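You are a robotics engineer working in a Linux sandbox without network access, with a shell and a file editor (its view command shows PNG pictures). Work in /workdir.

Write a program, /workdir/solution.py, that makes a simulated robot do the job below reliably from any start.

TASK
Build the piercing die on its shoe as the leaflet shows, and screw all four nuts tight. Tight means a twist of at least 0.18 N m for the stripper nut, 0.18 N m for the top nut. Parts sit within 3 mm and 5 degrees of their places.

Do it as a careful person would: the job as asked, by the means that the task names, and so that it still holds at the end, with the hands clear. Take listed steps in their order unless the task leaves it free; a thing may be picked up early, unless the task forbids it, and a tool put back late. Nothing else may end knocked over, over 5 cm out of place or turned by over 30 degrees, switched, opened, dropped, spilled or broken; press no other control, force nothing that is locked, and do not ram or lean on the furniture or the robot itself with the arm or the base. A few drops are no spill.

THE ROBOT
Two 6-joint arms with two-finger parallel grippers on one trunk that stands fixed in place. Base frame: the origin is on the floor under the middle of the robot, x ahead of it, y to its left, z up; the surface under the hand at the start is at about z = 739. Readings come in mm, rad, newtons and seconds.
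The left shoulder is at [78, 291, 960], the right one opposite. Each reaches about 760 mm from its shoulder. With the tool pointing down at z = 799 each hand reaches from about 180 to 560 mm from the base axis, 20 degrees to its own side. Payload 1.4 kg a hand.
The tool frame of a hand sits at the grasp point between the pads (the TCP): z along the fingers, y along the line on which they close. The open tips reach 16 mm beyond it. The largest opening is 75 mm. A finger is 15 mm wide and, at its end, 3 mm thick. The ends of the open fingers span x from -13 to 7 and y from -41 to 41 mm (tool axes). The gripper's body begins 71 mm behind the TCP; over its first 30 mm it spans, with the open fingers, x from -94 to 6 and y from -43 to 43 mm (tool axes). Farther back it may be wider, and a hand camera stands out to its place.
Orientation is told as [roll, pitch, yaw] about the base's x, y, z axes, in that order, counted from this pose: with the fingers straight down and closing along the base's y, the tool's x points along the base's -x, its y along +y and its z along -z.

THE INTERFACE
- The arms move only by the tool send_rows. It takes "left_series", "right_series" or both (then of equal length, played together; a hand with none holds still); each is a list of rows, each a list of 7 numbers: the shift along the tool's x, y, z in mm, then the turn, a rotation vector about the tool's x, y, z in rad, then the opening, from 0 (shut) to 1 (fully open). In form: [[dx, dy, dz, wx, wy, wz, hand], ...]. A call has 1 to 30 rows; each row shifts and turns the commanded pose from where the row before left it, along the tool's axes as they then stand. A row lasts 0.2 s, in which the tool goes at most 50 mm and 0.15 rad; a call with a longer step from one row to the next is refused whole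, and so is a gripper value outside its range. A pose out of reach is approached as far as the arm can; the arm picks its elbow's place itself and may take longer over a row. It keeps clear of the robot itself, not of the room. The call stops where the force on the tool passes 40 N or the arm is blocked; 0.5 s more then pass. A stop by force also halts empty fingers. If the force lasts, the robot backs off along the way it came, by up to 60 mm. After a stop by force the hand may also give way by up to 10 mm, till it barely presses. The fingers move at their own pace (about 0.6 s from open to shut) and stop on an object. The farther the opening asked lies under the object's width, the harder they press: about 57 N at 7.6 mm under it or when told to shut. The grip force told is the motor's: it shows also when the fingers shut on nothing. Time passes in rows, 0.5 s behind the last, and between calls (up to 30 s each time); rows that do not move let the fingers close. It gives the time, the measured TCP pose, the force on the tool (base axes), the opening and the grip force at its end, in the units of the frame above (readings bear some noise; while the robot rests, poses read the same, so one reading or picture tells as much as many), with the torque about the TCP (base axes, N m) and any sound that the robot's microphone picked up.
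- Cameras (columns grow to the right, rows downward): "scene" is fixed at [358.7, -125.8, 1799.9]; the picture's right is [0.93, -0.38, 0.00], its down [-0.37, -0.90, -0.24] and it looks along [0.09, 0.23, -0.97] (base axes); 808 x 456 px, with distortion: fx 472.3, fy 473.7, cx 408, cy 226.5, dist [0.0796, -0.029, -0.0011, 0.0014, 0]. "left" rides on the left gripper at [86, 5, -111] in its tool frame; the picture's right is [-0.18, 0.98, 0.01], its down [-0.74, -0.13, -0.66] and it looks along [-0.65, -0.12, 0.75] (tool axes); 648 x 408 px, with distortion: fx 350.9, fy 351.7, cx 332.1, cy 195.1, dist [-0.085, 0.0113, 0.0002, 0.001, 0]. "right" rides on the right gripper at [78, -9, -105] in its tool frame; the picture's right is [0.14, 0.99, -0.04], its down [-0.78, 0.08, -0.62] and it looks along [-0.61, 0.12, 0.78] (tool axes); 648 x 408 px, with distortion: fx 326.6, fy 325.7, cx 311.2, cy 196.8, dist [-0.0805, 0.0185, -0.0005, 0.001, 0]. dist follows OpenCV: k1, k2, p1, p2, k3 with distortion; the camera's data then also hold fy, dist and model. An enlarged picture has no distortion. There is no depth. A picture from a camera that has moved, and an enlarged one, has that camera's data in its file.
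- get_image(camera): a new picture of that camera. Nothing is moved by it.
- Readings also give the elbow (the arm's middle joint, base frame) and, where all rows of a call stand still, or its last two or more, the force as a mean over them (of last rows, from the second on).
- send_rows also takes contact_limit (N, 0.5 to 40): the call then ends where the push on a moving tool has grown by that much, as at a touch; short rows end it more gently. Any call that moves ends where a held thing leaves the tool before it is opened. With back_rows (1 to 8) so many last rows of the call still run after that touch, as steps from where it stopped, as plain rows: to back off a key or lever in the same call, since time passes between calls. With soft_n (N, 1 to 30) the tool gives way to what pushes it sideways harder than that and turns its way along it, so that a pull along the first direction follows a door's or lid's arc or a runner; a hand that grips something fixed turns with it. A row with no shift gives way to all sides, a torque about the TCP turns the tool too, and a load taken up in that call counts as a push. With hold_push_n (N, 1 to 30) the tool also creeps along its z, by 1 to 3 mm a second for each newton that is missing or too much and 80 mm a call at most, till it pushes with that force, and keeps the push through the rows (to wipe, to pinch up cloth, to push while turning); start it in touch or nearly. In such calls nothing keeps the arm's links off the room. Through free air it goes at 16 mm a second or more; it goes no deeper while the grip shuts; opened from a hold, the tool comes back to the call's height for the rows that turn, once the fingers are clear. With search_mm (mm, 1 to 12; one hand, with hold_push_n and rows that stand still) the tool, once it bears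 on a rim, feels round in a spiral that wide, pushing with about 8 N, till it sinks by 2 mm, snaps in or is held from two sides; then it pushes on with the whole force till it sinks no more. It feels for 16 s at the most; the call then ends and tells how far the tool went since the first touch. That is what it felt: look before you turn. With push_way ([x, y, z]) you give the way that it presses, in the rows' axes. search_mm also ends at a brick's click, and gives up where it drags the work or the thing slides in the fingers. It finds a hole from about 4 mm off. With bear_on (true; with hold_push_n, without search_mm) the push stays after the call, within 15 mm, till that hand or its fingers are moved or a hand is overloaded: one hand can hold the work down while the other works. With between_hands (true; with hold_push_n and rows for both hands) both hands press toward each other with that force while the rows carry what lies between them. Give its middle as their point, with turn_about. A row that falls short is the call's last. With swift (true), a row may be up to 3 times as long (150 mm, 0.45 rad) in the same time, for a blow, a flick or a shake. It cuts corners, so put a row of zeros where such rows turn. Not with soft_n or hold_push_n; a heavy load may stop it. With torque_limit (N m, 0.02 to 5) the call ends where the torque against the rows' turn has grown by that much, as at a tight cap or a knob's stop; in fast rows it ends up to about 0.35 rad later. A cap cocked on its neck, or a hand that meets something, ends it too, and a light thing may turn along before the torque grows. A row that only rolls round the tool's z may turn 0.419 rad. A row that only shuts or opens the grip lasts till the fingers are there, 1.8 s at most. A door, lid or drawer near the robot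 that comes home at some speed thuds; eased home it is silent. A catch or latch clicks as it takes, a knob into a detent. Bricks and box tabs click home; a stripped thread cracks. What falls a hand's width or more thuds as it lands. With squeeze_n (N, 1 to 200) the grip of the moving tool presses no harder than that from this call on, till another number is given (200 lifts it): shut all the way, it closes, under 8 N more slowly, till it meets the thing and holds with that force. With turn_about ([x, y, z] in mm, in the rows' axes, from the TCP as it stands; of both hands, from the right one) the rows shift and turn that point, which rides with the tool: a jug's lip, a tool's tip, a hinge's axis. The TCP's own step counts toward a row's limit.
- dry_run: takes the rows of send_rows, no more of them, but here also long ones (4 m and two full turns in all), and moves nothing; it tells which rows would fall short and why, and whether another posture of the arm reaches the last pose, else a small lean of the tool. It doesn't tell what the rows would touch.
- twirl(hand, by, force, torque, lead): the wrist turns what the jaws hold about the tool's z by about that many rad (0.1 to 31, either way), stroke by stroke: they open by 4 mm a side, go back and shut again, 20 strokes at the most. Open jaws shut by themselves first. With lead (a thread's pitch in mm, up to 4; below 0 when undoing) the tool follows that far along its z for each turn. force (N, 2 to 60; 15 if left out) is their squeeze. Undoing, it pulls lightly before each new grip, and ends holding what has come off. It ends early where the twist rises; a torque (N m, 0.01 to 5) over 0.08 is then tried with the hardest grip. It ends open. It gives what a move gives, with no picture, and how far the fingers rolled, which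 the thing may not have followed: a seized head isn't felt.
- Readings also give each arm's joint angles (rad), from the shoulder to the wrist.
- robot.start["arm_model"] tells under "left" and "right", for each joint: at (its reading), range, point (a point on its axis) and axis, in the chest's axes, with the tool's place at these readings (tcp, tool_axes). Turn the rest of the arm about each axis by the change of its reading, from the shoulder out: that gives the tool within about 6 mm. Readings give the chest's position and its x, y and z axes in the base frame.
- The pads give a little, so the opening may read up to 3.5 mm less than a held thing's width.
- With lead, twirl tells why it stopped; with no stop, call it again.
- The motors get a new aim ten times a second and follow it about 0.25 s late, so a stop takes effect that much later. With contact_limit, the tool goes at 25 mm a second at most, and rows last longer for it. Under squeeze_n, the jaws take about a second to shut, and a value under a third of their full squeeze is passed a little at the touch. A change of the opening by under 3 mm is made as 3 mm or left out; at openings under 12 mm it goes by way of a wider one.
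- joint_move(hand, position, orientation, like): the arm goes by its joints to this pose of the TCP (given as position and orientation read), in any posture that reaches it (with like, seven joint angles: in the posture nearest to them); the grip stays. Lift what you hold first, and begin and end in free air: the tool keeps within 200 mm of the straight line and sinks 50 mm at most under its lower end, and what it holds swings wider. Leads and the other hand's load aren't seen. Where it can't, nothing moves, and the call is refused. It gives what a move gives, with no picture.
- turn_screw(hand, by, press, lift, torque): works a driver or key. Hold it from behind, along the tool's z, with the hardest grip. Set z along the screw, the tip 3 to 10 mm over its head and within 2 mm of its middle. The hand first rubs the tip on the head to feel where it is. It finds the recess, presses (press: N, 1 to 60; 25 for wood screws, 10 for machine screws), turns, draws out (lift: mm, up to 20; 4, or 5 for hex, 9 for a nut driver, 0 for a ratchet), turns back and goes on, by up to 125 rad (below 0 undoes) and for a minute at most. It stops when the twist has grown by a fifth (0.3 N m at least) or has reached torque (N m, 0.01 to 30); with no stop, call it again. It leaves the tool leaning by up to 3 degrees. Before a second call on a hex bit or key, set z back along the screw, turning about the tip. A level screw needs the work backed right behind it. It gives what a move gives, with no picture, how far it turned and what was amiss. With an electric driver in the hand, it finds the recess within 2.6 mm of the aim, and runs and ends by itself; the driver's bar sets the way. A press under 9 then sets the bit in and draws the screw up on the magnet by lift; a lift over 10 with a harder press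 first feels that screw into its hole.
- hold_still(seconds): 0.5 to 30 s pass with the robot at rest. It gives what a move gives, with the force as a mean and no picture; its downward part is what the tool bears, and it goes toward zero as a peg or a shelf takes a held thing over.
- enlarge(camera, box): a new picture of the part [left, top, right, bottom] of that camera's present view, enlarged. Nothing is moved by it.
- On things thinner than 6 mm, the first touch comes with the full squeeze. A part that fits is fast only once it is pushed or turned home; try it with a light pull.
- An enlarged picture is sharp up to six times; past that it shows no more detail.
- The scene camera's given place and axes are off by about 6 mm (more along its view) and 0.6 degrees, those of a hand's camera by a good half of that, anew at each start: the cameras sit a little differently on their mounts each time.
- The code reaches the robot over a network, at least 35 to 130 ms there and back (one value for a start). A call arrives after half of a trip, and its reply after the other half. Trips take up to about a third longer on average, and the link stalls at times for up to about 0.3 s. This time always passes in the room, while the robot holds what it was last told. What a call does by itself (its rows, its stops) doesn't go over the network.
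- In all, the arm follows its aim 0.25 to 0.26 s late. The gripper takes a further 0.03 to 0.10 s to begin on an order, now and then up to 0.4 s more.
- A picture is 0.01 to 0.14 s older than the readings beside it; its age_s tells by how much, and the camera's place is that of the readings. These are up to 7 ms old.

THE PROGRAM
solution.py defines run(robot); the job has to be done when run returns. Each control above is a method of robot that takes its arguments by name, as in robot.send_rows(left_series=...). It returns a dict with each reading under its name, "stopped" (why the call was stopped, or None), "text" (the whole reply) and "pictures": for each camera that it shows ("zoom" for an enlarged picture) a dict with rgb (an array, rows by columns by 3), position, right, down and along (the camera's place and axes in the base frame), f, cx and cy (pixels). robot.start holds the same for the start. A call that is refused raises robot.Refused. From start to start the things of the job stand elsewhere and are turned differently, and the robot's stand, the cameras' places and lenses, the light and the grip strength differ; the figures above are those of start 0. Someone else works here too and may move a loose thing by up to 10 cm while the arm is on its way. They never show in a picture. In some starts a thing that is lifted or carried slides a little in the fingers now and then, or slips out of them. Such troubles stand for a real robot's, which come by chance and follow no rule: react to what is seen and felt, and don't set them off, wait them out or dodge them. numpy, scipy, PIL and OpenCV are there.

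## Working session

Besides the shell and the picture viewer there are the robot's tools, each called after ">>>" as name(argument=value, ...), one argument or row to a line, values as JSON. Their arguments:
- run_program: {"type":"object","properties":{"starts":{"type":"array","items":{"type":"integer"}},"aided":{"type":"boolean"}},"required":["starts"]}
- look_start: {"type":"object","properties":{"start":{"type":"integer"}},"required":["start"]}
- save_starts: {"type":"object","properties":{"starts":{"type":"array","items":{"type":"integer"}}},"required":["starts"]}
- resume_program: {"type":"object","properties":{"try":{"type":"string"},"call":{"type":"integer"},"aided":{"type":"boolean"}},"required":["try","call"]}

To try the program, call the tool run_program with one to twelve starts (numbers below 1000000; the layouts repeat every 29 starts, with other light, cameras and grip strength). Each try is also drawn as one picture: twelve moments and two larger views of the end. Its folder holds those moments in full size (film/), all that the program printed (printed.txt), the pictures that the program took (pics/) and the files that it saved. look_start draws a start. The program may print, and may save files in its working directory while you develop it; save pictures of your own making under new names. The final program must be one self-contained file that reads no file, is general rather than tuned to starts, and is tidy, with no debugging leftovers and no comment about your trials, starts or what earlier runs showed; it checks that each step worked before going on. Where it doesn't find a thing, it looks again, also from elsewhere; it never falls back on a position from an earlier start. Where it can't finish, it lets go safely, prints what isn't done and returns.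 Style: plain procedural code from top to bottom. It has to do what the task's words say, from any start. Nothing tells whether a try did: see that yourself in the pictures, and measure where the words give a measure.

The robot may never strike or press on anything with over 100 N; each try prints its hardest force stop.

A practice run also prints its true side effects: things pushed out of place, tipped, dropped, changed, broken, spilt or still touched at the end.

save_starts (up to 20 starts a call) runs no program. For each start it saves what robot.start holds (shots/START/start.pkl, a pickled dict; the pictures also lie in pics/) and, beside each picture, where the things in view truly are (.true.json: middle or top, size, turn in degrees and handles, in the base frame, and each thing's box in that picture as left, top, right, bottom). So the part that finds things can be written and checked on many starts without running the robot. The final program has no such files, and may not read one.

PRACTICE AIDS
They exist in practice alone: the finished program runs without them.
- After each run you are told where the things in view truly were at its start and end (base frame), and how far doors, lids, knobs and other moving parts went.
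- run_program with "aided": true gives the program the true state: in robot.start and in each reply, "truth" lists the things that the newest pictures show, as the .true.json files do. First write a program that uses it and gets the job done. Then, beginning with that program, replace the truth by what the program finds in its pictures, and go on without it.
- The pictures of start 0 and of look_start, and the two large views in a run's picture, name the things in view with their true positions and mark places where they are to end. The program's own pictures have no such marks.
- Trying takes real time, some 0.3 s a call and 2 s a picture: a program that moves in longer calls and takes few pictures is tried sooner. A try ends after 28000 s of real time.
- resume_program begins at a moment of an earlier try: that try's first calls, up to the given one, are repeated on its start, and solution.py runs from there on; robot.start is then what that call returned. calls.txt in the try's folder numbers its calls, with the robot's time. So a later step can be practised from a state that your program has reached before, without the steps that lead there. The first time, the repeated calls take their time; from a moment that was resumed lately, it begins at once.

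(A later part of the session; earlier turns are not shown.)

>>> run_program(
  starts=[61,62,63,64,65,66,68,69,72,77],
  aided=true,
)

```text
start 61: the program ran to its end; ended at 1119 s after 722 calls; force stops 0; side effects: ds top is still touched; picture: runs/042_start61/film.png
truly, at the start (base frame, mm): die shoe middle [490.0, 39.0, 767.0], turned 86.0 degrees; stripper plate middle [344.0, -201.0, 763.0], turned -71.0 degrees; punch plate middle [594.0, 9.0, 760.0], turned -105.0 degrees; backing plate middle [482.0, 255.0, 752.0], turned -85.0 degrees; die button middle [638.0, -67.0, 750.0], turned -170.0 degrees; strip guide middle [360.0, 68.0, 748.0], turned -47.0 degrees; guide pillar middle [628.0, 239.0, 798.0], turned -27.0 degrees; die spring middle [692.0, 315.0, 768.0], turned -149.0 degrees; headed punch middle [606.0, -170.0, 781.0], turned 49.0 degrees; die button middle [370.0, 287.0, 750.0], turned 123.0 degrees; strip guide middle [331.0, 343.0, 748.0], turned 77.0 degrees; guide pillar middle [628.0, 183.0, 798.0], turned 141.0 degrees; die spring middle [401.0, -90.0, 768.0], turned 1.0 degrees; headed punch middle [617.0, -221.0, 781.0], turned 43.0 degrees; stripper nut middle [374.0, 180.0, 749.0], turned -159.0 degrees; top nut middle [334.0, -279.0, 749.0], turned 76.0 degrees
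truly, at the end (base frame, mm): die shoe middle [491.0, 39.0, 767.0], turned 86.0 degrees; stripper plate middle [344.0, -201.0, 763.0], turned -71.0 degrees; punch plate middle [491.0, 41.0, 860.0], turned 84.0 degrees; backing plate middle [482.0, 255.0, 752.0], turned -85.0 degrees; die button middle [638.0, -67.0, 750.0], turned -170.0 degrees; strip guide middle [360.0, 68.0, 748.0], turned -47.0 degrees; guide pillar middle [495.0, 107.0, 794.0], turned 128.0 degrees; die spring middle [486.0, -30.0, 791.0], turned -175.0 degrees; headed punch middle [606.0, -170.0, 781.0], turned 49.0 degrees; die button middle [370.0, 287.0, 750.0], turned 123.0 degrees; strip guide middle [331.0, 343.0, 748.0], turned 77.0 degrees; guide pillar middle [486.0, -30.0, 794.0], turned 94.0 degrees; die spring middle [495.0, 107.0, 791.0], turned 25.0 degrees; headed punch middle [617.0, -221.0, 781.0], turned 43.0 degrees; stripper nut middle [211.0, -78.0, 53.0], turned 35.0 degrees; top nut middle [334.0, -279.0, 749.0], turned 76.0 degrees
EXC RuntimeError: dev time limit

start 62: the program ran to its end; ended at 674 s after 358 calls; force stops 0; side effects: none; picture: runs/042_start62/film.png
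truly, at the start (base frame, mm): die shoe middle [427.0, 42.0, 755.0], turned 96.0 degrees; stripper plate middle [328.0, -196.0, 750.0], turned 60.0 degrees; punch plate middle [523.0, 45.0, 748.0], turned 94.0 degrees; backing plate middle [384.0, 267.0, 741.0], turned -107.0 degrees; die button middle [444.0, -175.0, 739.0], turned 21.0 degrees; strip guide middle [314.0, 115.0, 737.0], turned 12.0 degrees; guide pillar middle [586.0, 318.0, 784.0], turned 145.0 degrees; die spring middle [526.0, 491.0, 756.0], turned 158.0 degrees; headed punch middle [545.0, -127.0, 768.0], turned -109.0 degrees; die button middle [406.0, -117.0, 739.0], turned -174.0 degrees; strip guide middle [484.0, 347.0, 737.0], turned -67.0 degrees; guide pillar middle [585.0, 265.0, 784.0], turned 51.0 degrees; die spring middle [634.0, 78.0, 756.0], turned 178.0 degrees; headed punch middle [544.0, -176.0, 768.0], turned -78.0 degrees; stripper nut middle [517.0, 193.0, 738.0], turned 101.0 degrees; top nut middle [262.0, 275.0, 738.0], turned -151.0 degrees
truly, at the end (base frame, mm): die shoe middle [427.0, 42.0, 755.0], turned 96.0 degrees; stripper plate middle [328.0, -196.0, 750.0], turned 60.0 degrees; punch plate middle [523.0, 45.0, 748.0], turned 94.0 degrees; backing plate middle [384.0, 267.0, 741.0], turned -107.0 degrees; die button middle [444.0, -175.0, 739.0], turned 21.0 degrees; strip guide middle [295.0, 27.0, 737.0], turned -2.0 degrees; guide pillar middle [347.0, 126.0, 738.0], turned 169.0 degrees; die spring middle [526.0, 491.0, 756.0], turned 158.0 degrees; headed punch middle [545.0, -127.0, 768.0], turned -109.0 degrees; strip guide middle [484.0, 347.0, 737.0], turned -67.0 degrees; guide pillar middle [584.0, 265.0, 784.0], turned 52.0 degrees; die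 spring middle [634.0, 78.0, 756.0], turned 178.0 degrees; headed punch middle [544.0, -176.0, 768.0], turned -78.0 degrees; stripper nut middle [517.0, 193.0, 738.0], turned 101.0 degrees; top nut middle [262.0, 275.0, 738.0], turned -151.0 degrees; stripper nut middle [384.0, 174.0, 738.0], turned 162.0 degrees
EXC <run_path>.Unfinished: a fallen guide pillar cannot be stood up

start 63: the program ran to its end; ended at 957 s after 612 calls; force stops 0; side effects: none; picture: runs/042_start63/film.png
truly, at the start (base frame, mm): die shoe middle [493.0, 116.0, 772.0], turned -74.0 degrees; stripper plate middle [514.0, -111.0, 770.0], turned 33.0 degrees; punch plate middle [610.0, 92.0, 765.0], turned -87.0 degrees; backing plate middle [443.0, 278.0, 758.0], turned 73.0 degrees; die button middle [389.0, 304.0, 756.0], turned -36.0 degrees; strip guide middle [398.0, -13.0, 754.0], turned 159.0 degrees; guide pillar middle [619.0, 302.0, 800.0], turned -98.0 degrees; die spring middle [580.0, 386.0, 772.0], turned 61.0 degrees; headed punch middle [609.0, -63.0, 784.0], turned -124.0 degrees; die button middle [407.0, 169.0, 756.0], turned -105.0 degrees; strip guide middle [317.0, -25.0, 754.0], turned -121.0 degrees; guide pillar middle [593.0, 258.0, 800.0], turned 81.0 degrees; die spring middle [503.0, -34.0, 772.0], turned 161.0 degrees; headed punch middle [619.0, -109.0, 784.0], turned -80.0 degrees; stripper nut middle [379.0, -95.0, 755.0], turned -10.0 degrees; top nut middle [431.0, 468.0, 755.0], turned -54.0 degrees
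truly, at the end (base frame, mm): die shoe middle [494.0, 116.0, 772.0], turned -74.0 degrees; stripper plate middle [514.0, -111.0, 770.0], turned 33.0 degrees; punch plate middle [494.0, 116.0, 833.0], turned 106.0 degrees; backing plate middle [443.0, 278.0, 758.0], turned 73.0 degrees; die button middle [389.0, 304.0, 756.0], turned -36.0 degrees; strip guide middle [398.0, -13.0, 754.0], turned 159.0 degrees; guide pillar middle [476.0, 176.0, 796.0], turned -171.0 degrees; die spring middle [511.0, 56.0, 793.0], turned -104.0 degrees; headed punch middle [490.0, 127.0, 810.0], turned -96.0 degrees; die button middle [407.0, 169.0, 756.0], turned -105.0 degrees; strip guide middle [317.0, -25.0, 754.0], turned -121.0 degrees; guide pillar middle [511.0, 56.0, 796.0], turned -167.0 degrees; die spring middle [477.0, 176.0, 793.0], turned 168.0 degrees; headed punch middle [497.0, 105.0, 810.0], turned -69.0 degrees; stripper nut middle [379.0, -95.0, 755.0], turned -10.0 degrees; top nut middle [431.0, 468.0, 755.0], turned -54.0 degrees

start 64: the program ran to its end; ended at 871 s after 554 calls; force stops 0; side effects: none; picture: runs/042_start64/film.png
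truly, at the start (base frame, mm): die shoe middle [447.0, 16.0, 760.0], turned -90.0 degrees; stripper plate middle [265.0, -49.0, 756.0], turned 81.0 degrees; punch plate middle [560.0, 66.0, 753.0], turned 107.0 degrees; backing plate middle [432.0, 226.0, 746.0], turned -53.0 degrees; die button middle [268.0, -210.0, 744.0], turned 76.0 degrees; strip guide middle [459.0, 369.0, 742.0], turned 139.0 degrees; guide pillar middle [524.0, 296.0, 788.0], turned 133.0 degrees; die spring middle [591.0, 188.0, 761.0], turned -136.0 degrees; headed punch middle [575.0, -152.0, 772.0], turned 37.0 degrees; die button middle [385.0, -282.0, 744.0], turned 174.0 degrees; strip guide middle [343.0, 126.0, 742.0], turned 94.0 degrees; guide pillar middle [542.0, 248.0, 788.0], turned -56.0 degrees; die spring middle [491.0, -153.0, 761.0], turned 145.0 degrees; headed punch middle [577.0, -200.0, 772.0], turned -178.0 degrees; stripper nut middle [385.0, 24.0, 744.0], turned 21.0 degrees; top nut middle [407.0, -147.0, 744.0], turned -77.0 degrees
truly, at the end (base frame, mm): die shoe middle [447.0, 16.0, 760.0], turned -90.0 degrees; stripper plate middle [264.0, -47.0, 756.0], turned 79.0 degrees; punch plate middle [448.0, 16.0, 821.0], turned 90.0 degrees; backing plate middle [432.0, 226.0, 746.0], turned -53.0 degrees; die button middle [268.0, -210.0, 744.0], turned 76.0 degrees; strip guide middle [459.0, 369.0, 742.0], turned 139.0 degrees; guide pillar middle [447.0, 79.0, 784.0], turned 92.0 degrees; die spring middle [448.0, -46.0, 781.0], turned -166.0 degrees; headed punch middle [448.0, 5.0, 798.0], turned 65.0 degrees; die button middle [385.0, -282.0, 744.0], turned 174.0 degrees; strip guide middle [343.0, 126.0, 742.0], turned 94.0 degrees; guide pillar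 middle [448.0, -46.0, 784.0], turned -87.0 degrees; die spring middle [447.0, 79.0, 781.0], turned 111.0 degrees; headed punch middle [448.0, 28.0, 798.0], turned -160.0 degrees; stripper nut middle [385.0, 20.0, 744.0], turned 21.0 degrees; top nut middle [407.0, -147.0, 744.0], turned -77.0 degrees

start 65: the program ran to its end; ended at 1351 s after 614 calls; force stops 0; side effects: none; picture: runs/042_start65/film.png
truly, at the start (base frame, mm): die shoe middle [418.0, 79.0, 760.0], turned 173.0 degrees; stripper plate middle [411.0, 192.0, 755.0], turned -73.0 degrees; punch plate middle [536.0, 138.0, 753.0], turned 106.0 degrees; backing plate middle [423.0, -136.0, 746.0], turned 48.0 degrees; die button middle [356.0, -14.0, 744.0], turned -29.0 degrees; strip guide middle [308.0, 212.0, 742.0], turned -45.0 degrees; guide pillar middle [557.0, 409.0, 788.0], turned -98.0 degrees; die spring middle [306.0, 377.0, 761.0], turned 24.0 degrees; headed punch middle [536.0, -93.0, 772.0], turned -174.0 degrees; die button middle [333.0, -180.0, 744.0], turned -94.0 degrees; strip guide middle [274.0, 317.0, 742.0], turned 74.0 degrees; guide pillar middle [577.0, 362.0, 788.0], turned 148.0 degrees; die spring middle [292.0, -123.0, 761.0], turned 122.0 degrees; headed punch middle [552.0, -137.0, 772.0], turned 166.0 degrees; stripper nut middle [294.0, 66.0, 743.0], turned -1.0 degrees; top nut middle [236.0, 515.0, 743.0], turned 79.0 degrees
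truly, at the end (base frame, mm): die shoe middle [419.0, 79.0, 760.0], turned 173.0 degrees; stripper plate middle [411.0, 192.0, 755.0], turned -73.0 degrees; punch plate middle [419.0, 79.0, 821.0], turned 174.0 degrees; backing plate middle [423.0, -136.0, 746.0], turned 48.0 degrees; die button middle [356.0, -14.0, 744.0], turned -29.0 degrees; strip guide middle [308.0, 212.0, 742.0], turned -45.0 degrees; guide pillar middle [481.0, 72.0, 784.0], turned -120.0 degrees; headed punch middle [439.0, -23.0, 742.0], turned 140.0 degrees; die button middle [333.0, -180.0, 744.0], turned -94.0 degrees; strip guide middle [274.0, 317.0, 742.0], turned 74.0 degrees; guide pillar middle [356.0, 86.0, 784.0], turned 119.0 degrees; headed punch middle [552.0, -137.0, 772.0], turned 166.0 degrees; stripper nut middle [294.0, 66.0, 743.0], turned -1.0 degrees; top nut middle [236.0, 515.0, 743.0], turned 79.0 degrees; stripper nut middle [266.0, 167.0, 743.0], turned 121.0 degrees; top nut middle [296.0, 429.0, 743.0], turned -12.0 degrees
EXC <run_path>.Unfinished: a fallen headed punch cannot be stood up

start 66: the program ran to its end; ended at 1506 s after 848 calls; force stops 0; side effects: none; picture: runs/042_start66/film.png
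truly, at the start (base frame, mm): die shoe middle [471.0, 46.0, 772.0], turned -95.0 degrees; stripper plate middle [405.0, -132.0, 768.0], turned -152.0 degrees; punch plate middle [613.0, 174.0, 765.0], turned -108.0 degrees; backing plate middle [463.0, 226.0, 758.0], turned -96.0 degrees; die button middle [381.0, 102.0, 756.0], turned -77.0 degrees; strip guide middle [325.0, 161.0, 754.0], turned -147.0 degrees; guide pillar middle [592.0, 367.0, 801.0], turned -112.0 degrees; die spring middle [340.0, 104.0, 773.0], turned -59.0 degrees; headed punch middle [523.0, -136.0, 785.0], turned -86.0 degrees; die button middle [321.0, -141.0, 756.0], turned 124.0 degrees; strip guide middle [382.0, 197.0, 754.0], turned -110.0 degrees; guide pillar middle [616.0, 321.0, 801.0], turned 174.0 degrees; die spring middle [587.0, 9.0, 773.0], turned 117.0 degrees; headed punch middle [547.0, -178.0, 785.0], turned -14.0 degrees; stripper nut middle [352.0, 420.0, 755.0], turned -89.0 degrees; top nut middle [375.0, 318.0, 755.0], turned -99.0 degrees
truly, at the end (base frame, mm): die shoe middle [471.0, 46.0, 772.0], turned -95.0 degrees; stripper plate middle [405.0, -132.0, 768.0], turned -152.0 degrees; punch plate middle [472.0, 47.0, 835.0], turned -95.0 degrees; backing plate middle [463.0, 226.0, 758.0], turned -96.0 degrees; die button middle [381.0, 102.0, 756.0], turned -77.0 degrees; strip guide middle [325.0, 161.0, 754.0], turned -147.0 degrees; guide pillar middle [478.0, 110.0, 797.0], turned 156.0 degrees; die spring middle [478.0, 110.0, 794.0], turned 162.0 degrees; headed punch middle [473.0, 59.0, 811.0], turned -63.0 degrees; die button middle [386.0, -32.0, 756.0], turned -137.0 degrees; strip guide middle [382.0, 197.0, 754.0], turned -110.0 degrees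; guide pillar middle [466.0, -17.0, 797.0], turned 111.0 degrees; die spring middle [466.0, -17.0, 794.0], turned 122.0 degrees; headed punch middle [471.0, 36.0, 811.0], turned 11.0 degrees; stripper nut middle [352.0, 420.0, 755.0], turned -89.0 degrees; top nut middle [375.0, 318.0, 755.0], turned -99.0 degrees

start 68: the program ran to its end; ended at 274 s after 158 calls; force stops 1, the hardest at 42 N; side effects: ds low nut is still touched; picture: runs/042_start68/film.png
truly, at the start (base frame, mm): die shoe middle [493.0, -117.0, 756.0], turned -93.0 degrees; stripper plate middle [497.0, 59.0, 752.0], turned -79.0 degrees; punch plate middle [597.0, -107.0, 749.0], turned -100.0 degrees; backing plate middle [346.0, -283.0, 741.0], turned -75.0 degrees; die button middle [422.0, -435.0, 739.0], turned 125.0 degrees; strip guide middle [532.0, -261.0, 737.0], turned -166.0 degrees; guide pillar middle [619.0, 146.0, 786.0], turned 83.0 degrees; die spring middle [682.0, 104.0, 757.0], turned -6.0 degrees; headed punch middle [554.0, -392.0, 769.0], turned -23.0 degrees; die button middle [381.0, 1.0, 739.0], turned -75.0 degrees; strip guide middle [428.0, 79.0, 737.0], turned 41.0 degrees; guide pillar middle [604.0, 93.0, 786.0], turned 173.0 degrees; die spring middle [335.0, -53.0, 757.0], turned 175.0 degrees; headed punch middle [526.0, -435.0, 769.0], turned -116.0 degrees; stripper nut middle [401.0, -119.0, 738.0], turned -154.0 degrees; top nut middle [421.0, 210.0, 738.0], turned 165.0 degrees
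truly, at the end (base frame, mm): die shoe middle [493.0, -117.0, 756.0], turned -93.0 degrees; stripper plate middle [497.0, 59.0, 752.0], turned -79.0 degrees; punch plate middle [597.0, -107.0, 749.0], turned -100.0 degrees; backing plate middle [346.0, -283.0, 741.0], turned -75.0 degrees; die button middle [422.0, -435.0, 739.0], turned 125.0 degrees; strip guide middle [532.0, -261.0, 737.0], turned -166.0 degrees; guide pillar middle [619.0, 146.0, 786.0], turned 83.0 degrees; die spring middle [682.0, 104.0, 757.0], turned -6.0 degrees; headed punch middle [554.0, -392.0, 769.0], turned -23.0 degrees; die button middle [381.0, 1.0, 739.0], turned -75.0 degrees; strip guide middle [428.0, 79.0, 737.0], turned 41.0 degrees; guide pillar middle [604.0, 93.0, 786.0], turned 173.0 degrees; die spring middle [335.0, -53.0, 757.0], turned 175.0 degrees; headed punch middle [526.0, -435.0, 769.0], turned -116.0 degrees; stripper nut middle [401.0, -119.0, 738.0], turned -154.0 degrees; top nut middle [421.0, 210.0, 738.0], turned 165.0 degrees
EXC <run_path>.Unfinished: the right arm is held up on its way

start 69: the program ran to its end; ended at 1283 s after 604 calls; force stops 0; side effects: none; picture: runs/042_start69/film.png
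truly, at the start (base frame, mm): die shoe middle [354.0, 18.0, 762.0], turned -69.0 degrees; stripper plate middle [376.0, -310.0, 758.0], turned 145.0 degrees; punch plate middle [470.0, 79.0, 755.0], turned -93.0 degrees; backing plate middle [407.0, 269.0, 748.0], turned -111.0 degrees; die button middle [521.0, -102.0, 746.0], turned -157.0 degrees; strip guide middle [294.0, 229.0, 743.0], turned 174.0 degrees; guide pillar middle [494.0, 262.0, 792.0], turned -132.0 degrees; die spring middle [333.0, 281.0, 763.0], turned -122.0 degrees; headed punch middle [508.0, -166.0, 775.0], turned -179.0 degrees; die button middle [296.0, -228.0, 746.0], turned -44.0 degrees; strip guide middle [251.0, -79.0, 743.0], turned 19.0 degrees; guide pillar middle [497.0, 208.0, 792.0], turned 9.0 degrees; die spring middle [630.0, -259.0, 763.0], turned 161.0 degrees; headed punch middle [523.0, -214.0, 775.0], turned 117.0 degrees; stripper nut middle [333.0, 224.0, 745.0], turned -71.0 degrees; top nut middle [515.0, -321.0, 745.0], turned 162.0 degrees
truly, at the end (base frame, mm): die shoe middle [354.0, 18.0, 762.0], turned -69.0 degrees; stripper plate middle [376.0, -310.0, 758.0], turned 145.0 degrees; punch plate middle [355.0, 18.0, 827.0], turned -70.0 degrees; backing plate middle [407.0, 269.0, 748.0], turned -111.0 degrees; die button middle [521.0, -102.0, 746.0], turned -157.0 degrees; strip guide middle [294.0, 229.0, 743.0], turned 174.0 degrees; guide pillar middle [378.0, -44.0, 788.0], turned 146.0 degrees; die button middle [422.0, -211.0, 746.0], turned 19.0 degrees; strip guide middle [251.0, -79.0, 743.0], turned 19.0 degrees; guide pillar middle [331.0, 81.0, 788.0], turned 29.0 degrees; headed punch middle [455.0, 33.0, 743.0], turned 152.0 degrees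; stripper nut middle [333.0, 224.0, 745.0], turned -71.0 degrees; top nut middle [515.0, -321.0, 745.0], turned 162.0 degrees; stripper nut middle [349.0, -112.0, 745.0], turned -38.0 degrees; top nut middle [494.0, -62.0, 745.0], turned 17.0 degrees; leaflet middle [739.0, 127.0, 870.0], turned -96.0 degrees
EXC <run_path>.Unfinished: a fallen headed punch cannot be stood up

start 72: the program ran to its end; ended at 1687 s after 816 calls; force stops 1, the hardest at 41 N; side effects: the hand isn't clear of ds guide; picture: runs/042_start72/film.png
truly, at the start (base frame, mm): die shoe middle [501.0, -41.0, 763.0], turned -101.0 degrees; stripper plate middle [424.0, 56.0, 760.0], turned -88.0 degrees; punch plate middle [617.0, -40.0, 756.0], turned 107.0 degrees; backing plate middle [385.0, -228.0, 749.0], turned -53.0 degrees; die button middle [434.0, 339.0, 747.0], turned -150.0 degrees; strip guide middle [327.0, 251.0, 745.0], turned 24.0 degrees; guide pillar middle [638.0, 181.0, 792.0], turned -91.0 degrees; die spring middle [412.0, 190.0, 764.0], turned -53.0 degrees; headed punch middle [616.0, -200.0, 776.0], turned 177.0 degrees; die button middle [322.0, -19.0, 747.0], turned -102.0 degrees; strip guide middle [560.0, 232.0, 745.0], turned -131.0 degrees; guide pillar middle [656.0, 132.0, 792.0], turned -155.0 degrees; die spring middle [501.0, -330.0, 764.0], turned 138.0 degrees; headed punch middle [604.0, -246.0, 776.0], turned -140.0 degrees; stripper nut middle [460.0, -365.0, 747.0], turned 98.0 degrees; top nut middle [389.0, -82.0, 747.0], turned -124.0 degrees
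truly, at the end (base frame, mm): die shoe middle [501.0, -41.0, 763.0], turned -101.0 degrees; stripper plate middle [424.0, 56.0, 760.0], turned -88.0 degrees; punch plate middle [503.0, -41.0, 826.0], turned 79.0 degrees; backing plate middle [385.0, -228.0, 749.0], turned -53.0 degrees; strip guide middle [327.0, 251.0, 745.0], turned 24.0 degrees; guide pillar middle [514.0, 21.0, 788.0], turned -131.0 degrees; die spring middle [490.0, -104.0, 785.0], turned 24.0 degrees; headed punch middle [616.0, -200.0, 776.0], turned 177.0 degrees; die button middle [322.0, -19.0, 747.0], turned -102.0 degrees; strip guide middle [560.0, 232.0, 745.0], turned -131.0 degrees; guide pillar middle [490.0, -104.0, 788.0], turned 173.0 degrees; headed punch middle [327.0, 78.0, 745.0], turned 139.0 degrees; stripper nut middle [460.0, -365.0, 747.0], turned 98.0 degrees; top nut middle [392.0, -80.0, 747.0], turned -123.0 degrees; stripper nut middle [474.0, 198.0, 747.0], turned -48.0 degrees; top nut middle [630.0, 71.0, 747.0], turned 11.0 degrees
EXC <run_path>.Unfinished: a fallen headed punch cannot be stood up

start 77: the program ran to its end; ended at 1209 s after 609 calls; force stops 0; side effects: the hand isn't clear of ds top nut; picture: runs/042_start77/film.png
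truly, at the start (base frame, mm): die shoe middle [283.0, 177.0, 761.0], turned -28.0 degrees; stripper plate middle [411.0, 302.0, 757.0], turned -80.0 degrees; punch plate middle [472.0, 158.0, 754.0], turned -148.0 degrees; backing plate middle [319.0, -274.0, 748.0], turned 29.0 degrees; die button middle [350.0, 308.0, 746.0], turned -84.0 degrees; strip guide middle [364.0, -159.0, 743.0], turned 178.0 degrees; guide pillar middle [477.0, 365.0, 789.0], turned -69.0 degrees; die spring middle [222.0, 355.0, 762.0], turned -125.0 degrees; headed punch middle [481.0, -12.0, 774.0], turned -99.0 degrees; die button middle [470.0, 50.0, 746.0], turned -94.0 degrees; strip guide middle [568.0, 278.0, 743.0], turned -87.0 degrees; guide pillar middle [494.0, 317.0, 789.0], turned -167.0 degrees; die spring middle [433.0, -277.0, 762.0], turned -176.0 degrees; headed punch middle [491.0, -58.0, 774.0], turned 149.0 degrees; stripper nut middle [485.0, -225.0, 745.0], turned -44.0 degrees; top nut middle [202.0, 313.0, 745.0], turned 122.0 degrees
truly, at the end (base frame, mm): die shoe middle [283.0, 177.0, 761.0], turned -28.0 degrees; punch plate middle [283.0, 177.0, 822.0], turned 152.0 degrees; backing plate middle [319.0, -274.0, 748.0], turned 29.0 degrees; strip guide middle [364.0, -159.0, 743.0], turned 178.0 degrees; guide pillar middle [338.0, 148.0, 785.0], turned -47.0 degrees; die spring middle [337.0, 148.0, 783.0], turned -41.0 degrees; headed punch middle [481.0, -12.0, 774.0], turned -99.0 degrees; die button middle [470.0, 50.0, 746.0], turned -94.0 degrees; guide pillar middle [228.0, 206.0, 785.0], turned -157.0 degrees; die spring middle [227.0, 206.0, 783.0], turned -26.0 degrees; headed punch middle [402.0, 52.0, 743.0], turned 122.0 degrees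; stripper nut middle [485.0, -225.0, 745.0], turned -44.0 degrees; top nut middle [421.0, 14.0, 751.0], turned 92.0 degrees; top nut middle [331.0, -17.0, 745.0], turned 161.0 degrees; punch block middle [486.0, -35.0, 751.0], turned -77.0 degrees; flanged bush middle [407.0, -580.0, 752.0], turned -66.0 degrees
EXC <run_path>.Unfinished: a fallen headed punch cannot be stood up
```

```bash
cd /workdir; for s in 61 62 63 64 65 66 68 69 72 77; do echo "== $s"; grep -E "GRIP|DROPPED|NODROP|RECOVERED|UNREC|RAISE|SEEK|TRUTH|  !|SET_DOWN|end cpu" runs/042_start$s/log.txt | awk '/DROPPED|NODROP|!/{p=1} p' | grep -vE "GRIP.* l0\)" | sed 's/  */ /g' | cut -c1-150 | head -34; done
```

```text
== 61
[130 238] ! send_rows None {'heard': 'thud'}
[130 238] DROPPED stripper nut
[132 239] TRUTH stripper nut [([211.0, -78.0, 53.0], 0)]
[132 239] SEEK stripper nut stripper nut(343,-102,100.9 y103 l75)
[198 403] RAISE seek Unfinished a stripper nut is not to be found at seek 317
[198 403] UNREC stripper nut a stripper nut is not to be found
[217 434] DROPPED guide pillar
[218 436] RAISE fit_part Missing guide pillar at place_part 32
[219 436] TRUTH guide pillar [([311.0, -51.0, 749.0], 90), ([628.0, 183.0, 798.0], 0)]
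[219 436] SEEK guide pillar guide pillar(346,-92,6.0 y40 l16)
[224 450] SEEK found guide pillar(336,-98,5.8 y120 l90)
[224 450] GRIP guide pillar(336,-98,5.8 y120 l90) left cost 8.42 take (300,-36,744 y-60 t45) give (345,-72,804 y60 t45)
[237 470] SET_DOWN [339.32 -81.17 732.13]
[249 492] RAISE choose_grasp Missing guide pillar at choose_grasp 20
[250 492] TRUTH guide pillar [([333.0, -81.0, 790.0], 0), ([628.0, 183.0, 798.0], 0)]
[250 492] SEEK guide pillar guide pillar(338,-87,-3.2 y-120 l0)
[255 506] SEEK found guide pillar(338,-87,-0.1 y0 l0)
[422 726] SET_DOWN [ 360. -100. 727.78]
[657 1032] RAISE insert Unfinished the punch plate does not go onto its place at insert 376
[657 1032] SET_DOWN [360. 140. 727.78]
[723 1119] end cpu 244.49 wall 2409.63 MB 253
== 62
[131 233] DROPPED strip guide
[133 235] TRUTH strip guide [([295.0, 27.0, 737.0], 0), ([484.0, 347.0, 737.0], 0)]
[133 235] SEEK strip guide strip guide(357,38,77.5 y-0 l75)
[137 247] SEEK found strip guide(294,34,-0.0 y-1 l0)
[138 247] TRUTH strip guide [([295.0, 27.0, 737.0], 0), ([484.0, 347.0, 737.0], 0)]
[138 247] RECOVERED strip guide 0
[150 268] DROPPED guide pillar
[151 270] RAISE fit_part Missing guide pillar at place_part 32
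[152 270] TRUTH guide pillar [([327.0, 131.0, 738.0], 90), ([584.0, 265.0, 784.0], 0)]
[152 270] SEEK guide pillar guide pillar(313,88,10.4 y-9 l33)
[258 510] SEEK found guide pillar(321,190,18.2 y-95 l97)
[258 510] GRIP guide pillar(321,190,18.2 y-95 l97) left cost 3.58 take (316,122,747 y-95 t35) give (300,131,799 y-90 t60)
[265 520] RAISE grip_part Missing guide pillar at locate 65
[266 520] TRUTH guide pillar [([327.0, 131.0, 738.0], 90), ([584.0, 265.0, 784.0], 0)]
[266 520] SEEK guide pillar guide pillar(330,186,18.5 y-95 l97)
[276 544] SEEK found guide pillar(305,95,20.7 y77 l96)
[276 544] GRIP guide pillar(305,95,20.7 y77 l96) left cost 3.84 take (321,162,751 y77 t35) give (300,131,799 y-90 t60)
[282 552] RAISE grip_part Missing guide pillar at locate 65
[283 552] TRUTH guide pillar [([327.0, 131.0, 738.0], 90), ([584.0, 265.0, 784.0], 0)]
[283 552] SEEK guide pillar guide pillar(309,99,10.0 y77 l96)
[291 573] SEEK found guide pillar(322,186,15.9 y-94 l97)
[291 573] GRIP guide pillar(322,186,15.9 y-94 l97) left cost 3.92 take (317,119,745 y-94 t35) give (320,151,799 y-90 t60)
[298 583] RAISE grip_part Missing guide pillar at locate 65
[299 583] TRUTH guide pillar [([327.0, 131.0, 738.0], 90), ([584.0, 265.0, 784.0], 0)]
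[299 583] SEEK guide pillar guide pillar(327,188,12.9 y-94 l97)
[309 605] SEEK found guide pillar(322,188,16.0 y-94 l97)
[309 605] GRIP guide pillar(322,188,16.0 y-94 l97) left cost 4.59 take (317,120,745 y-94 t35) give (300,131,799 y-90 t60)
[316 616] RAISE grip_part Missing guide pillar at locate 65
[317 616] TRUTH guide pillar [([327.0, 131.0, 738.0], 90), ([584.0, 265.0, 784.0], 0)]
[317 616] SEEK guide pillar guide pillar(325,188,13.2 y-94 l97)
[329 641] SEEK found guide pillar(322,187,10.1 y-95 l90)
[329 641] GRIP guide pillar(322,187,10.1 y-95 l90) left cost 3.5 take (316,120,747 y-95 t30) give (300,131,800 y-90 t60)
[347 662] RAISE grip_part Unfinished the fingers do not get round the guide pillar at grip_part 83
[347 662] GRIP guide pillar(331,188,7.1 y-100 l90) left cost 4.4 take (320,122,744 y-100 t30) give (280,191,800 y-90 t60)
== 63
[135 239] DROPPED guide pillar
[136 241] RAISE fit_part Missing guide pillar at place_part 32
[137 241] TRUTH guide pillar [([619.0, 302.0, 800.0], 0), ([393.0, 120.0, 755.0], 90)]
[137 241] SEEK guide pillar guide pillar(417,80,9.3 y7 l30)
[159 287] SEEK found guide pillar(416,99,17.4 y134 l90)
[159 287] GRIP guide pillar(416,99,17.4 y134 l90) left cost 7.91 take (370,146,776 y-46 t45) give (325,128,819 y60 t45)
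[169 300] SET_DOWN [319.02 118.31 752.95]
[179 318] RAISE choose_grasp Missing guide pillar at choose_grasp 20
[180 318] TRUTH guide pillar [([619.0, 302.0, 800.0], 0), ([331.0, 113.0, 792.0], 0)]
[180 318] SEEK guide pillar guide pillar(317,115,-2.6 y-119 l0)
[184 328] SEEK found guide pillar(321,116,-0.0 y2 l0)
[277 438] DROPPED die spring
[278 440] RAISE fit_part Missing die spring at place_part 32
[279 440] TRUTH die spring [([399.0, 95.0, 761.0], 90), ([503.0, -34.0, 772.0], 0)]
[279 440] SEEK die spring die spring(420,103,12.8 y1 l32)
[287 467] SEEK found die spring(367,91,11.5 y14 l90)
[287 467] GRIP die spring(367,91,11.5 y14 l90) left cost 10.36 take (398,98,768 y14 t20) give (381,122,771 y-120 t20)
[297 479] SET_DOWN [397.08 149.58 762.29]
[306 496] RAISE choose_grasp Missing die spring at choose_grasp 20
[307 496] TRUTH die spring [([394.0, 127.0, 761.0], 90), ([503.0, -34.0, 772.0], 0)]
[307 496] SEEK die spring die spring(398,150,12.6 y-120 l91)
[323 552] SEEK found die spring(374,108,11.1 y60 l90)
[323 552] GRIP die spring(374,108,11.1 y60 l90) left cost 10.14 take (393,141,767 y-120 t25) give (417,42,771 y-30 t25)
[332 568] SET_DOWN [449.58 22.92 762.29]
[341 583] RAISE choose_grasp Missing die spring at choose_grasp 20
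[342 583] TRUTH die spring [([442.0, 35.0, 761.0], 90), ([503.0, -34.0, 772.0], 0)]
[342 583] SEEK die spring die spring(449,24,13.2 y150 l90)
[346 596] SEEK found die spring(453,23,11.9 y150 l90)
[346 596] GRIP die spring(453,23,11.9 y150 l90) right cost 3.27 take (417,44,767 y150 t35) give (432,-5,791 y30 t55)
[359 619] SET_DOWN [437.41 -1.49 750.06]
[371 641] RAISE choose_grasp Missing die spring at choose_grasp 20
[372 641] TRUTH die spring [([455.0, 2.0, 772.0], 0), ([503.0, -34.0, 772.0], 0)]
[372 641] SEEK die spring die spring(445,4,-2.5 y30 l0)
[377 659] SEEK found die spring(447,2,-0.1 y-0 l0)
== 64
[130 240] DROPPED top nut
[132 242] TRUTH top nut [([407.0, -147.0, 744.0], 0), ([377.0, 52.0, 744.0], 0)]
[132 242] SEEK top nut top nut(391,-91,89.4 y-151 l62)
[139 267] SEEK found top nut(378,45,-0.0 y-0 l0)
[140 267] TRUTH top nut [([407.0, -147.0, 744.0], 0)]
[140 267] RECOVERED top nut 0
[242 404] DROPPED die spring
[243 406] RAISE fit_part Missing die spring at place_part 32
[244 406] TRUTH die spring [([591.0, 188.0, 761.0], 0), ([367.0, -56.0, 749.0], 90)]
[244 406] SEEK die spring die spring(357,-32,17.8 y128 l46)
[248 418] SEEK found die spring(368,-87,11.5 y100 l90)
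[248 418] GRIP die spring(368,-87,11.5 y100 l90) right cost 9.46 take (362,-53,754 y100 t0) give (360,-81,756 y-60 t0)
[258 432] SET_DOWN [342.96 -50.49 748.1 ]
[268 452] RAISE choose_grasp Missing die spring at choose_grasp 20
[269 452] TRUTH die spring [([591.0, 188.0, 761.0], 0), ([362.0, -64.0, 749.0], 90)]
[269 452] SEEK die spring die spring(343,-49,11.2 y-60 l90)
[287 514] SEEK found die spring(370,-90,11.4 y120 l90)
[287 514] GRIP die spring(370,-90,11.4 y120 l90) right cost 4.42 take (350,-55,752 y120 t35) give (340,-30,777 y90 t55)
[297 528] SET_DOWN [340. -22.97 735.92]
[307 547] RAISE choose_grasp Missing die spring at choose_grasp 20
[308 547] TRUTH die spring [([591.0, 188.0, 761.0], 0), ([346.0, -12.0, 761.0], 0)]
[308 547] SEEK die spring die spring(342,-16,-1.1 y91 l0)
[312 559] SEEK found die spring(345,-18,-0.0 y-0 l0)
[554 870] end cpu 147.67 wall 1410.72 MB 261
== 65
[236 544] NODROP top nut
[440 822] DROPPED headed punch
[441 825] RAISE fit_part Missing headed punch at place_part 32
[442 825] TRUTH headed punch [([439.0, -23.0, 742.0], 87), ([552.0, -137.0, 772.0], 0)]
[442 825] SEEK headed punch headed punch(445,1,10.0 y131 l32)
[535 1110] RAISE seek Unfinished a headed punch is not to be found at seek 317
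[536 1110] TRUTH headed punch [([439.0, -23.0, 742.0], 87), ([552.0, -137.0, 772.0], 0)]
[536 1110] SEEK headed punch headed punch(445,1,10.0 y131 l32)
[614 1351] SEEK found headed punch(671,152,6.6 y101 l83)
[614 1351] RAISE choose_grasp Unfinished a fallen headed punch cannot be stood up at choose_grasp 16
[614 1351] RAISE choose_grasp Unfinished a fallen headed punch cannot be stood up at choose_grasp 16
[614 1351] RAISE choose_grasp Unfinished a fallen headed punch cannot be stood up at choose_grasp 16
[614 1351] RAISE choose_grasp Unfinished a fallen headed punch cannot be stood up at choose_grasp 16
[614 1351] RAISE build Unfinished a fallen headed punch cannot be stood up at build 94
[614 1351] end cpu 518.5 wall 1964.28 MB 268
== 66
[130 243] DROPPED die button
[132 244] TRUTH die button []
[132 244] SEEK die button die button(349,17,83.3 y92 l63)
[138 264] SEEK found die button(379,-32,-0.0 y0 l0)
[139 264] TRUTH die button []
[139 264] RECOVERED die button 0
[238 386] DROPPED die spring
[239 388] RAISE fit_part Missing die spring at place_part 32
[240 388] TRUTH die spring []
[240 388] SEEK die spring die spring(375,12,16.7 y-78 l46)
[248 414] SEEK found die spring(379,19,11.1 y80 l90)
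[248 414] GRIP die spring(379,19,11.1 y80 l90) left cost 8.35 take (385,53,762 y-100 t5) give (380,20,765 y30 t5)
[257 428] SET_DOWN [410.18 37.42 756.95]
[266 444] RAISE choose_grasp Missing die spring at choose_grasp 20
[267 444] TRUTH die spring []
[267 444] SEEK die spring die spring(410,37,13.0 y-150 l90)
[271 454] SEEK found die spring(372,13,11.9 y30 l90)
[271 454] GRIP die spring(372,13,11.9 y30 l90) left cost 9.91 take (401,30,762 y-150 t5) give (382,21,765 y30 t5)
[281 472] SET_DOWN [410.18 37.42 756.95]
[291 492] RAISE choose_grasp Missing die spring at choose_grasp 20
[292 492] TRUTH die spring []
[292 492] SEEK die spring die spring(409,37,11.0 y-150 l90)
[314 566] SEEK found die spring(370,17,12.4 y31 l90)
[314 566] GRIP die spring(370,17,12.4 y31 l90) left cost 10.33 take (399,34,763 y-149 t0) give (381,21,765 y30 t0)
[324 582] SET_DOWN [410.18 37.42 756.95]
[333 600] RAISE choose_grasp Missing die spring at choose_grasp 20
[334 600] TRUTH die spring []
[334 600] SEEK die spring die spring(409,37,12.6 y-150 l90)
[350 655] SEEK found die spring(375,14,12.3 y31 l90)
[350 655] GRIP die spring(375,14,12.3 y31 l90) left cost 10.38 take (403,31,763 y-149 t5) give (382,21,765 y30 t5)
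[364 674] SET_DOWN [410.18 37.42 756.95]
[373 692] RAISE choose_grasp Missing die spring at choose_grasp 20
[374 692] TRUTH die spring []
[374 692] SEEK die spring die spring(410,36,13.3 y-150 l90)
== 68
[131 246] ! send_rows None {'the right wrist leant on something, up to 23 N': ''}
[132 249] ! send_rows stopped in row 14 (right hand): the force on the tool passed its limit at 42 N (the readings are from after the stop) (hand on t
[133 252] ! send_rows stopped in row 12 (right hand): the arm was blocked (hand on the robot's body); the commanded pose is now the measured one {'the
[134 253] ! send_rows None {'right hand out of reach, approached as far as the arm can': 'row 1 (row 1: joint 4, 6 at its end (1 is at the shoulder); 
[134 253] RAISE travel Unfinished the right arm is held up on its way at travel 163
[134 253] NODROP stripper nut
[134 253] SET_DOWN [340. 40. 718.62]
[135 254] ! send_rows None {'right hand out of reach, approached as far as the arm can': 'row 1 (row 1: joint 4, 6 at its end (1 is at the shoulder); 
[136 254] ! send_rows None {'right hand out of reach, approached as far as the arm can': 'row 1 (row 1: joint 4, 6 at its end (1 is at the shoulder); 
[137 255] ! send_rows None {'right hand out of reach, approached as far as the arm can': 'row 1 (row 1: joint 4, 6 at its end (1 is at the shoulder); 
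[138 256] ! send_rows None {'right hand out of reach, approached as far as the arm can': 'row 1 (row 1: joint 4, 6 at its end (1 is at the shoulder); 
[138 256] RAISE travel Unfinished the right arm is held up on its way at travel 163
[138 256] SET_DOWN [340. 0. 718.62]
[139 257] ! send_rows None {'right hand out of reach, approached as far as the arm can': 'row 1 (row 1: joint 4, 6 at its end (1 is at the shoulder); 
[140 258] ! send_rows None {'right hand out of reach, approached as far as the arm can': 'row 1 (row 1: joint 4, 6 at its end (1 is at the shoulder); 
[141 259] ! send_rows None {'right hand out of reach, approached as far as the arm can': 'row 1 (row 1: joint 4, 6 at its end (1 is at the shoulder); 
[142 260] ! send_rows None {'right hand out of reach, approached as far as the arm can': 'row 1 (row 1: joint 4, 6 at its end (1 is at the shoulder); 
[142 260] RAISE travel Unfinished the right arm is held up on its way at travel 163
[142 260] SET_DOWN [340. 40. 718.62]
[143 261] ! send_rows None {'right hand out of reach, approached as far as the arm can': 'row 1 (row 1: joint 4, 6 at its end (1 is at the shoulder); 
[144 262] ! send_rows None {'right hand out of reach, approached as far as the arm can': 'row 1 (row 1: joint 4, 6 at its end (1 is at the shoulder); 
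[145 262] ! send_rows None {'right hand out of reach, approached as far as the arm can': 'row 1 (row 1: joint 4, 6 at its end (1 is at the shoulder); 
[146 263] ! send_rows None {'right hand out of reach, approached as far as the arm can': 'row 1 (row 1: joint 4, 6 at its end (1 is at the shoulder); 
[146 263] RAISE travel Unfinished the right arm is held up on its way at travel 163
[146 263] SET_DOWN [340. 40. 718.62]
[147 264] ! send_rows None {'right hand out of reach, approached as far as the arm can': 'row 1 (row 1: joint 4, 6 at its end (1 is at the shoulder); 
[148 265] ! send_rows None {'right hand out of reach, approached as far as the arm can': 'row 1 (row 1: joint 4, 6 at its end (1 is at the shoulder); 
[149 266] ! send_rows None {'right hand out of reach, approached as far as the arm can': 'row 1 (row 1: joint 4, 6 at its end (1 is at the shoulder); 
[150 267] ! send_rows None {'right hand out of reach, approached as far as the arm can': 'row 1 (row 1: joint 4, 6 at its end (1 is at the shoulder); 
[150 267] RAISE travel Unfinished the right arm is held up on its way at travel 163
[150 267] SET_DOWN [420. -40. 718.62]
[151 268] ! send_rows None {'right hand out of reach, approached as far as the arm can': 'row 1 (row 1: joint 4, 6 at its end (1 is at the shoulder); 
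[152 269] ! send_rows None {'right hand out of reach, approached as far as the arm can': 'row 1 (row 1: joint 4, 6 at its end (1 is at the shoulder); 
[153 270] ! send_rows None {'right hand out of reach, approached as far as the arm can': 'row 1 (row 1: joint 4, 6 at its end (1 is at the shoulder); 
== 69
[132 245] DROPPED die button
[134 247] TRUTH die button [([521.0, -102.0, 746.0], 0), ([422.0, -211.0, 746.0], 180)]
[134 247] SEEK die button die button(420,-96,98.8 y66 l75)
[138 259] SEEK found die button(419,-222,-0.0 y0 l0)
[139 259] TRUTH die button [([521.0, -102.0, 746.0], 0), ([422.0, -211.0, 746.0], 180)]
[139 259] RECOVERED die button 0
[347 553] DROPPED headed punch
[348 555] RAISE fit_part Missing headed punch at place_part 32
[349 555] TRUTH headed punch [([508.0, -166.0, 775.0], 0), ([455.0, 33.0, 743.0], 87)]
[349 555] SEEK headed punch headed punch(478,51,12.8 y162 l32)
[473 922] SEEK found headed punch(618,13,14.2 y-103 l90)
[473 922] GRIP headed punch(618,13,14.2 y-103 l90) right cost 43.84 take (604,-49,758 y77 t45) give (420,-148,753 y90 t45)
[479 931] RAISE grip_part Missing headed punch at locate 65
[480 931] TRUTH headed punch [([508.0, -166.0, 775.0], 0), ([455.0, 33.0, 743.0], 87)]
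[480 931] SEEK headed punch headed punch(611,22,-4.6 y-100 l90)
[604 1283] SEEK found headed punch(660,-6,6.6 y-99 l90)
[604 1283] RAISE choose_grasp Unfinished a fallen headed punch cannot be stood up at choose_grasp 16
[604 1283] RAISE choose_grasp Unfinished a fallen headed punch cannot be stood up at choose_grasp 16
[604 1283] RAISE choose_grasp Unfinished a fallen headed punch cannot be stood up at choose_grasp 16
[604 1283] RAISE choose_grasp Unfinished a fallen headed punch cannot be stood up at choose_grasp 16
[604 1283] RAISE choose_grasp Unfinished a fallen headed punch cannot be stood up at choose_grasp 16
[604 1283] RAISE build Unfinished a fallen headed punch cannot be stood up at build 94
[604 1283] end cpu 338.03 wall 1683.3 MB 247
== 72
[218 337] DROPPED die spring
[219 339] RAISE fit_part Missing die spring at place_part 32
[220 339] TRUTH die spring [([342.0, 39.0, 752.0], 90), ([501.0, -330.0, 764.0], 0)]
[220 339] SEEK die spring die spring(362,21,13.1 y-33 l45)
[224 351] SEEK found die spring(359,22,12.3 y139 l90)
[224 351] GRIP die spring(359,22,12.3 y139 l90) left cost 10.15 take (334,44,756 y-41 t5) give (339,78,758 y-120 t5)
[233 365] SET_DOWN [322.66 49.96 749.97]
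[242 380] RAISE choose_grasp Missing die spring at choose_grasp 20
[243 380] TRUTH die spring [([333.0, 69.0, 752.0], 90), ([501.0, -330.0, 764.0], 0)]
[243 380] SEEK die spring die spring(323,51,14.2 y60 l89)
[247 390] SEEK found die spring(322,50,10.3 y58 l90)
[247 390] GRIP die spring(322,50,10.3 y58 l90) left cost 3.79 take (344,86,752 y58 t40) give (336,-113,780 y-60 t50)
[257 404] SET_DOWN [ 338.77 -117.86 737.08]
[258 409] ! send_rows stopped in row 16 (left hand): the held thing left the tool; the commanded pose is now the measured one {'stopped in row 16 (lef
[258 409] RAISE travel Missing die spring at play 111
[259 409] TRUTH die spring [([327.0, -72.0, 752.0], 90), ([501.0, -330.0, 764.0], 0)]
[259 409] SEEK die spring die spring(325,-48,45.4 y-35 l29)
[264 425] SEEK found die spring(306,-89,11.1 y38 l90)
[264 425] GRIP die spring(306,-89,11.1 y38 l90) right cost 11.1 take (335,-67,755 y38 t5) give (419,-138,758 y120 t5)
[273 438] SET_DOWN [ 437.34 -170.04 749.97]
[283 455] RAISE choose_grasp Missing die spring at choose_grasp 20
[284 455] TRUTH die spring [([430.0, -143.0, 752.0], 90), ([501.0, -330.0, 764.0], 0)]
[284 455] SEEK die spring die spring(439,-170,14.1 y120 l91)
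[294 485] SEEK found die spring(439,-169,11.8 y120 l90)
[294 485] GRIP die spring(439,-169,11.8 y120 l90) right cost 3.57 take (418,-132,753 y120 t40) give (340,71,780 y90 t50)
[305 501] SET_DOWN [340. 77.53 737.08]
[314 517] RAISE choose_grasp Missing die spring at choose_grasp 20
[315 517] TRUTH die spring [([341.0, 84.0, 764.0], 180), ([501.0, -330.0, 764.0], 0)]
[315 517] SEEK die spring die spring(340,82,2.2 y91 l0)
[320 532] SEEK found die spring(342,86,-0.0 y0 l0)
[407 660] SET_DOWN [340. 100. 735.5]
[467 754] DROPPED headed punch
[468 756] RAISE fit_part Missing headed punch at place_part 32
[469 756] TRUTH headed punch [([616.0, -200.0, 776.0], 0), ([341.0, 41.0, 745.0], 87)]
== 77
[130 232] DROPPED top nut
[132 234] TRUTH top nut [([359.0, -6.0, 745.0], 180), ([334.0, -22.0, 745.0], 0)]
[132 234] SEEK top nut top nut(390,10,68.0 y-114 l40)
[137 250] SEEK found top nut(354,-24,13.2 y0 l180)
[137 250] GRIP top nut(354,-24,13.2 y0 l180) left cost 5.5 take (348,-26,758 y-160 t30) give (412,0,769 y-0 t45)
[150 275] SET_DOWN [414.79 0. 761.61]
[161 295] RAISE choose_grasp Missing top nut at choose_grasp 20
[162 295] TRUTH top nut [([421.0, 14.0, 751.0], 90), ([331.0, -17.0, 745.0], 0)]
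[162 295] SEEK top nut top nut(420,-3,14.8 y176 l102)
[234 497] RAISE seek Unfinished a top nut is not to be found at seek 317
[234 497] UNREC top nut a top nut is not to be found
[322 606] ! send_rows stopped in row 7 (left hand): the held thing left the tool; the commanded pose is now the measured one {'stopped in row 7 (left 
[322 606] RAISE travel Missing die spring at play 111
[323 606] TRUTH die spring [([248.0, 340.0, 762.0], 0), ([433.0, -277.0, 762.0], 0)]
[323 606] SEEK die spring die spring(300,294,47.9 y-33 l0)
[327 613] SEEK found die spring(260,334,-0.0 y0 l0)
[451 789] DROPPED headed punch
[452 790] RAISE fit_part Missing headed punch at place_part 32
[453 790] TRUTH headed punch [([481.0, -12.0, 774.0], 0), ([381.0, 43.0, 743.0], 87)]
[453 790] SEEK headed punch headed punch(363,48,12.4 y120 l45)
[542 1066] SEEK found headed punch(362,49,13.8 y-41 l90)
[542 1066] GRIP headed punch(362,49,13.8 y-41 l90) right cost 35.78 take (401,15,767 y139 t5) give (380,20,762 y30 t5)
[564 1097] SET_DOWN [425.7 46.38 749.9 ]
[574 1114] RAISE choose_grasp Missing headed punch at choose_grasp 20
[575 1114] TRUTH headed punch [([481.0, -12.0, 774.0], 0), ([402.0, 52.0, 743.0], 87)]
[575 1114] SEEK headed punch headed punch(425,48,2.6 y-149 l90)
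[598 1192] SEEK found headed punch(431,51,8.1 y-150 l90)
[598 1192] GRIP headed punch(431,51,8.1 y-150 l90) left cost 29.95 take (378,21,760 y-150 t40) give (298,171,837 y-70 t50)
[609 1209] RAISE grip_part Unfinished the fingers do not get round the headed punch at grip_part 83
[609 1209] RAISE choose_grasp Unfinished a fallen headed punch cannot be stood up at choose_grasp 16
[609 1209] RAISE choose_grasp Unfinished a fallen headed punch cannot be stood up at choose_grasp 16
[609 1209] RAISE choose_grasp Unfinished a fallen headed punch cannot be stood up at choose_grasp 16
[609 1209] RAISE choose_grasp Unfinished a fallen headed punch cannot be stood up at choose_grasp 16
[609 1209] RAISE build Unfinished a fallen headed punch cannot be stood up at build 94
```

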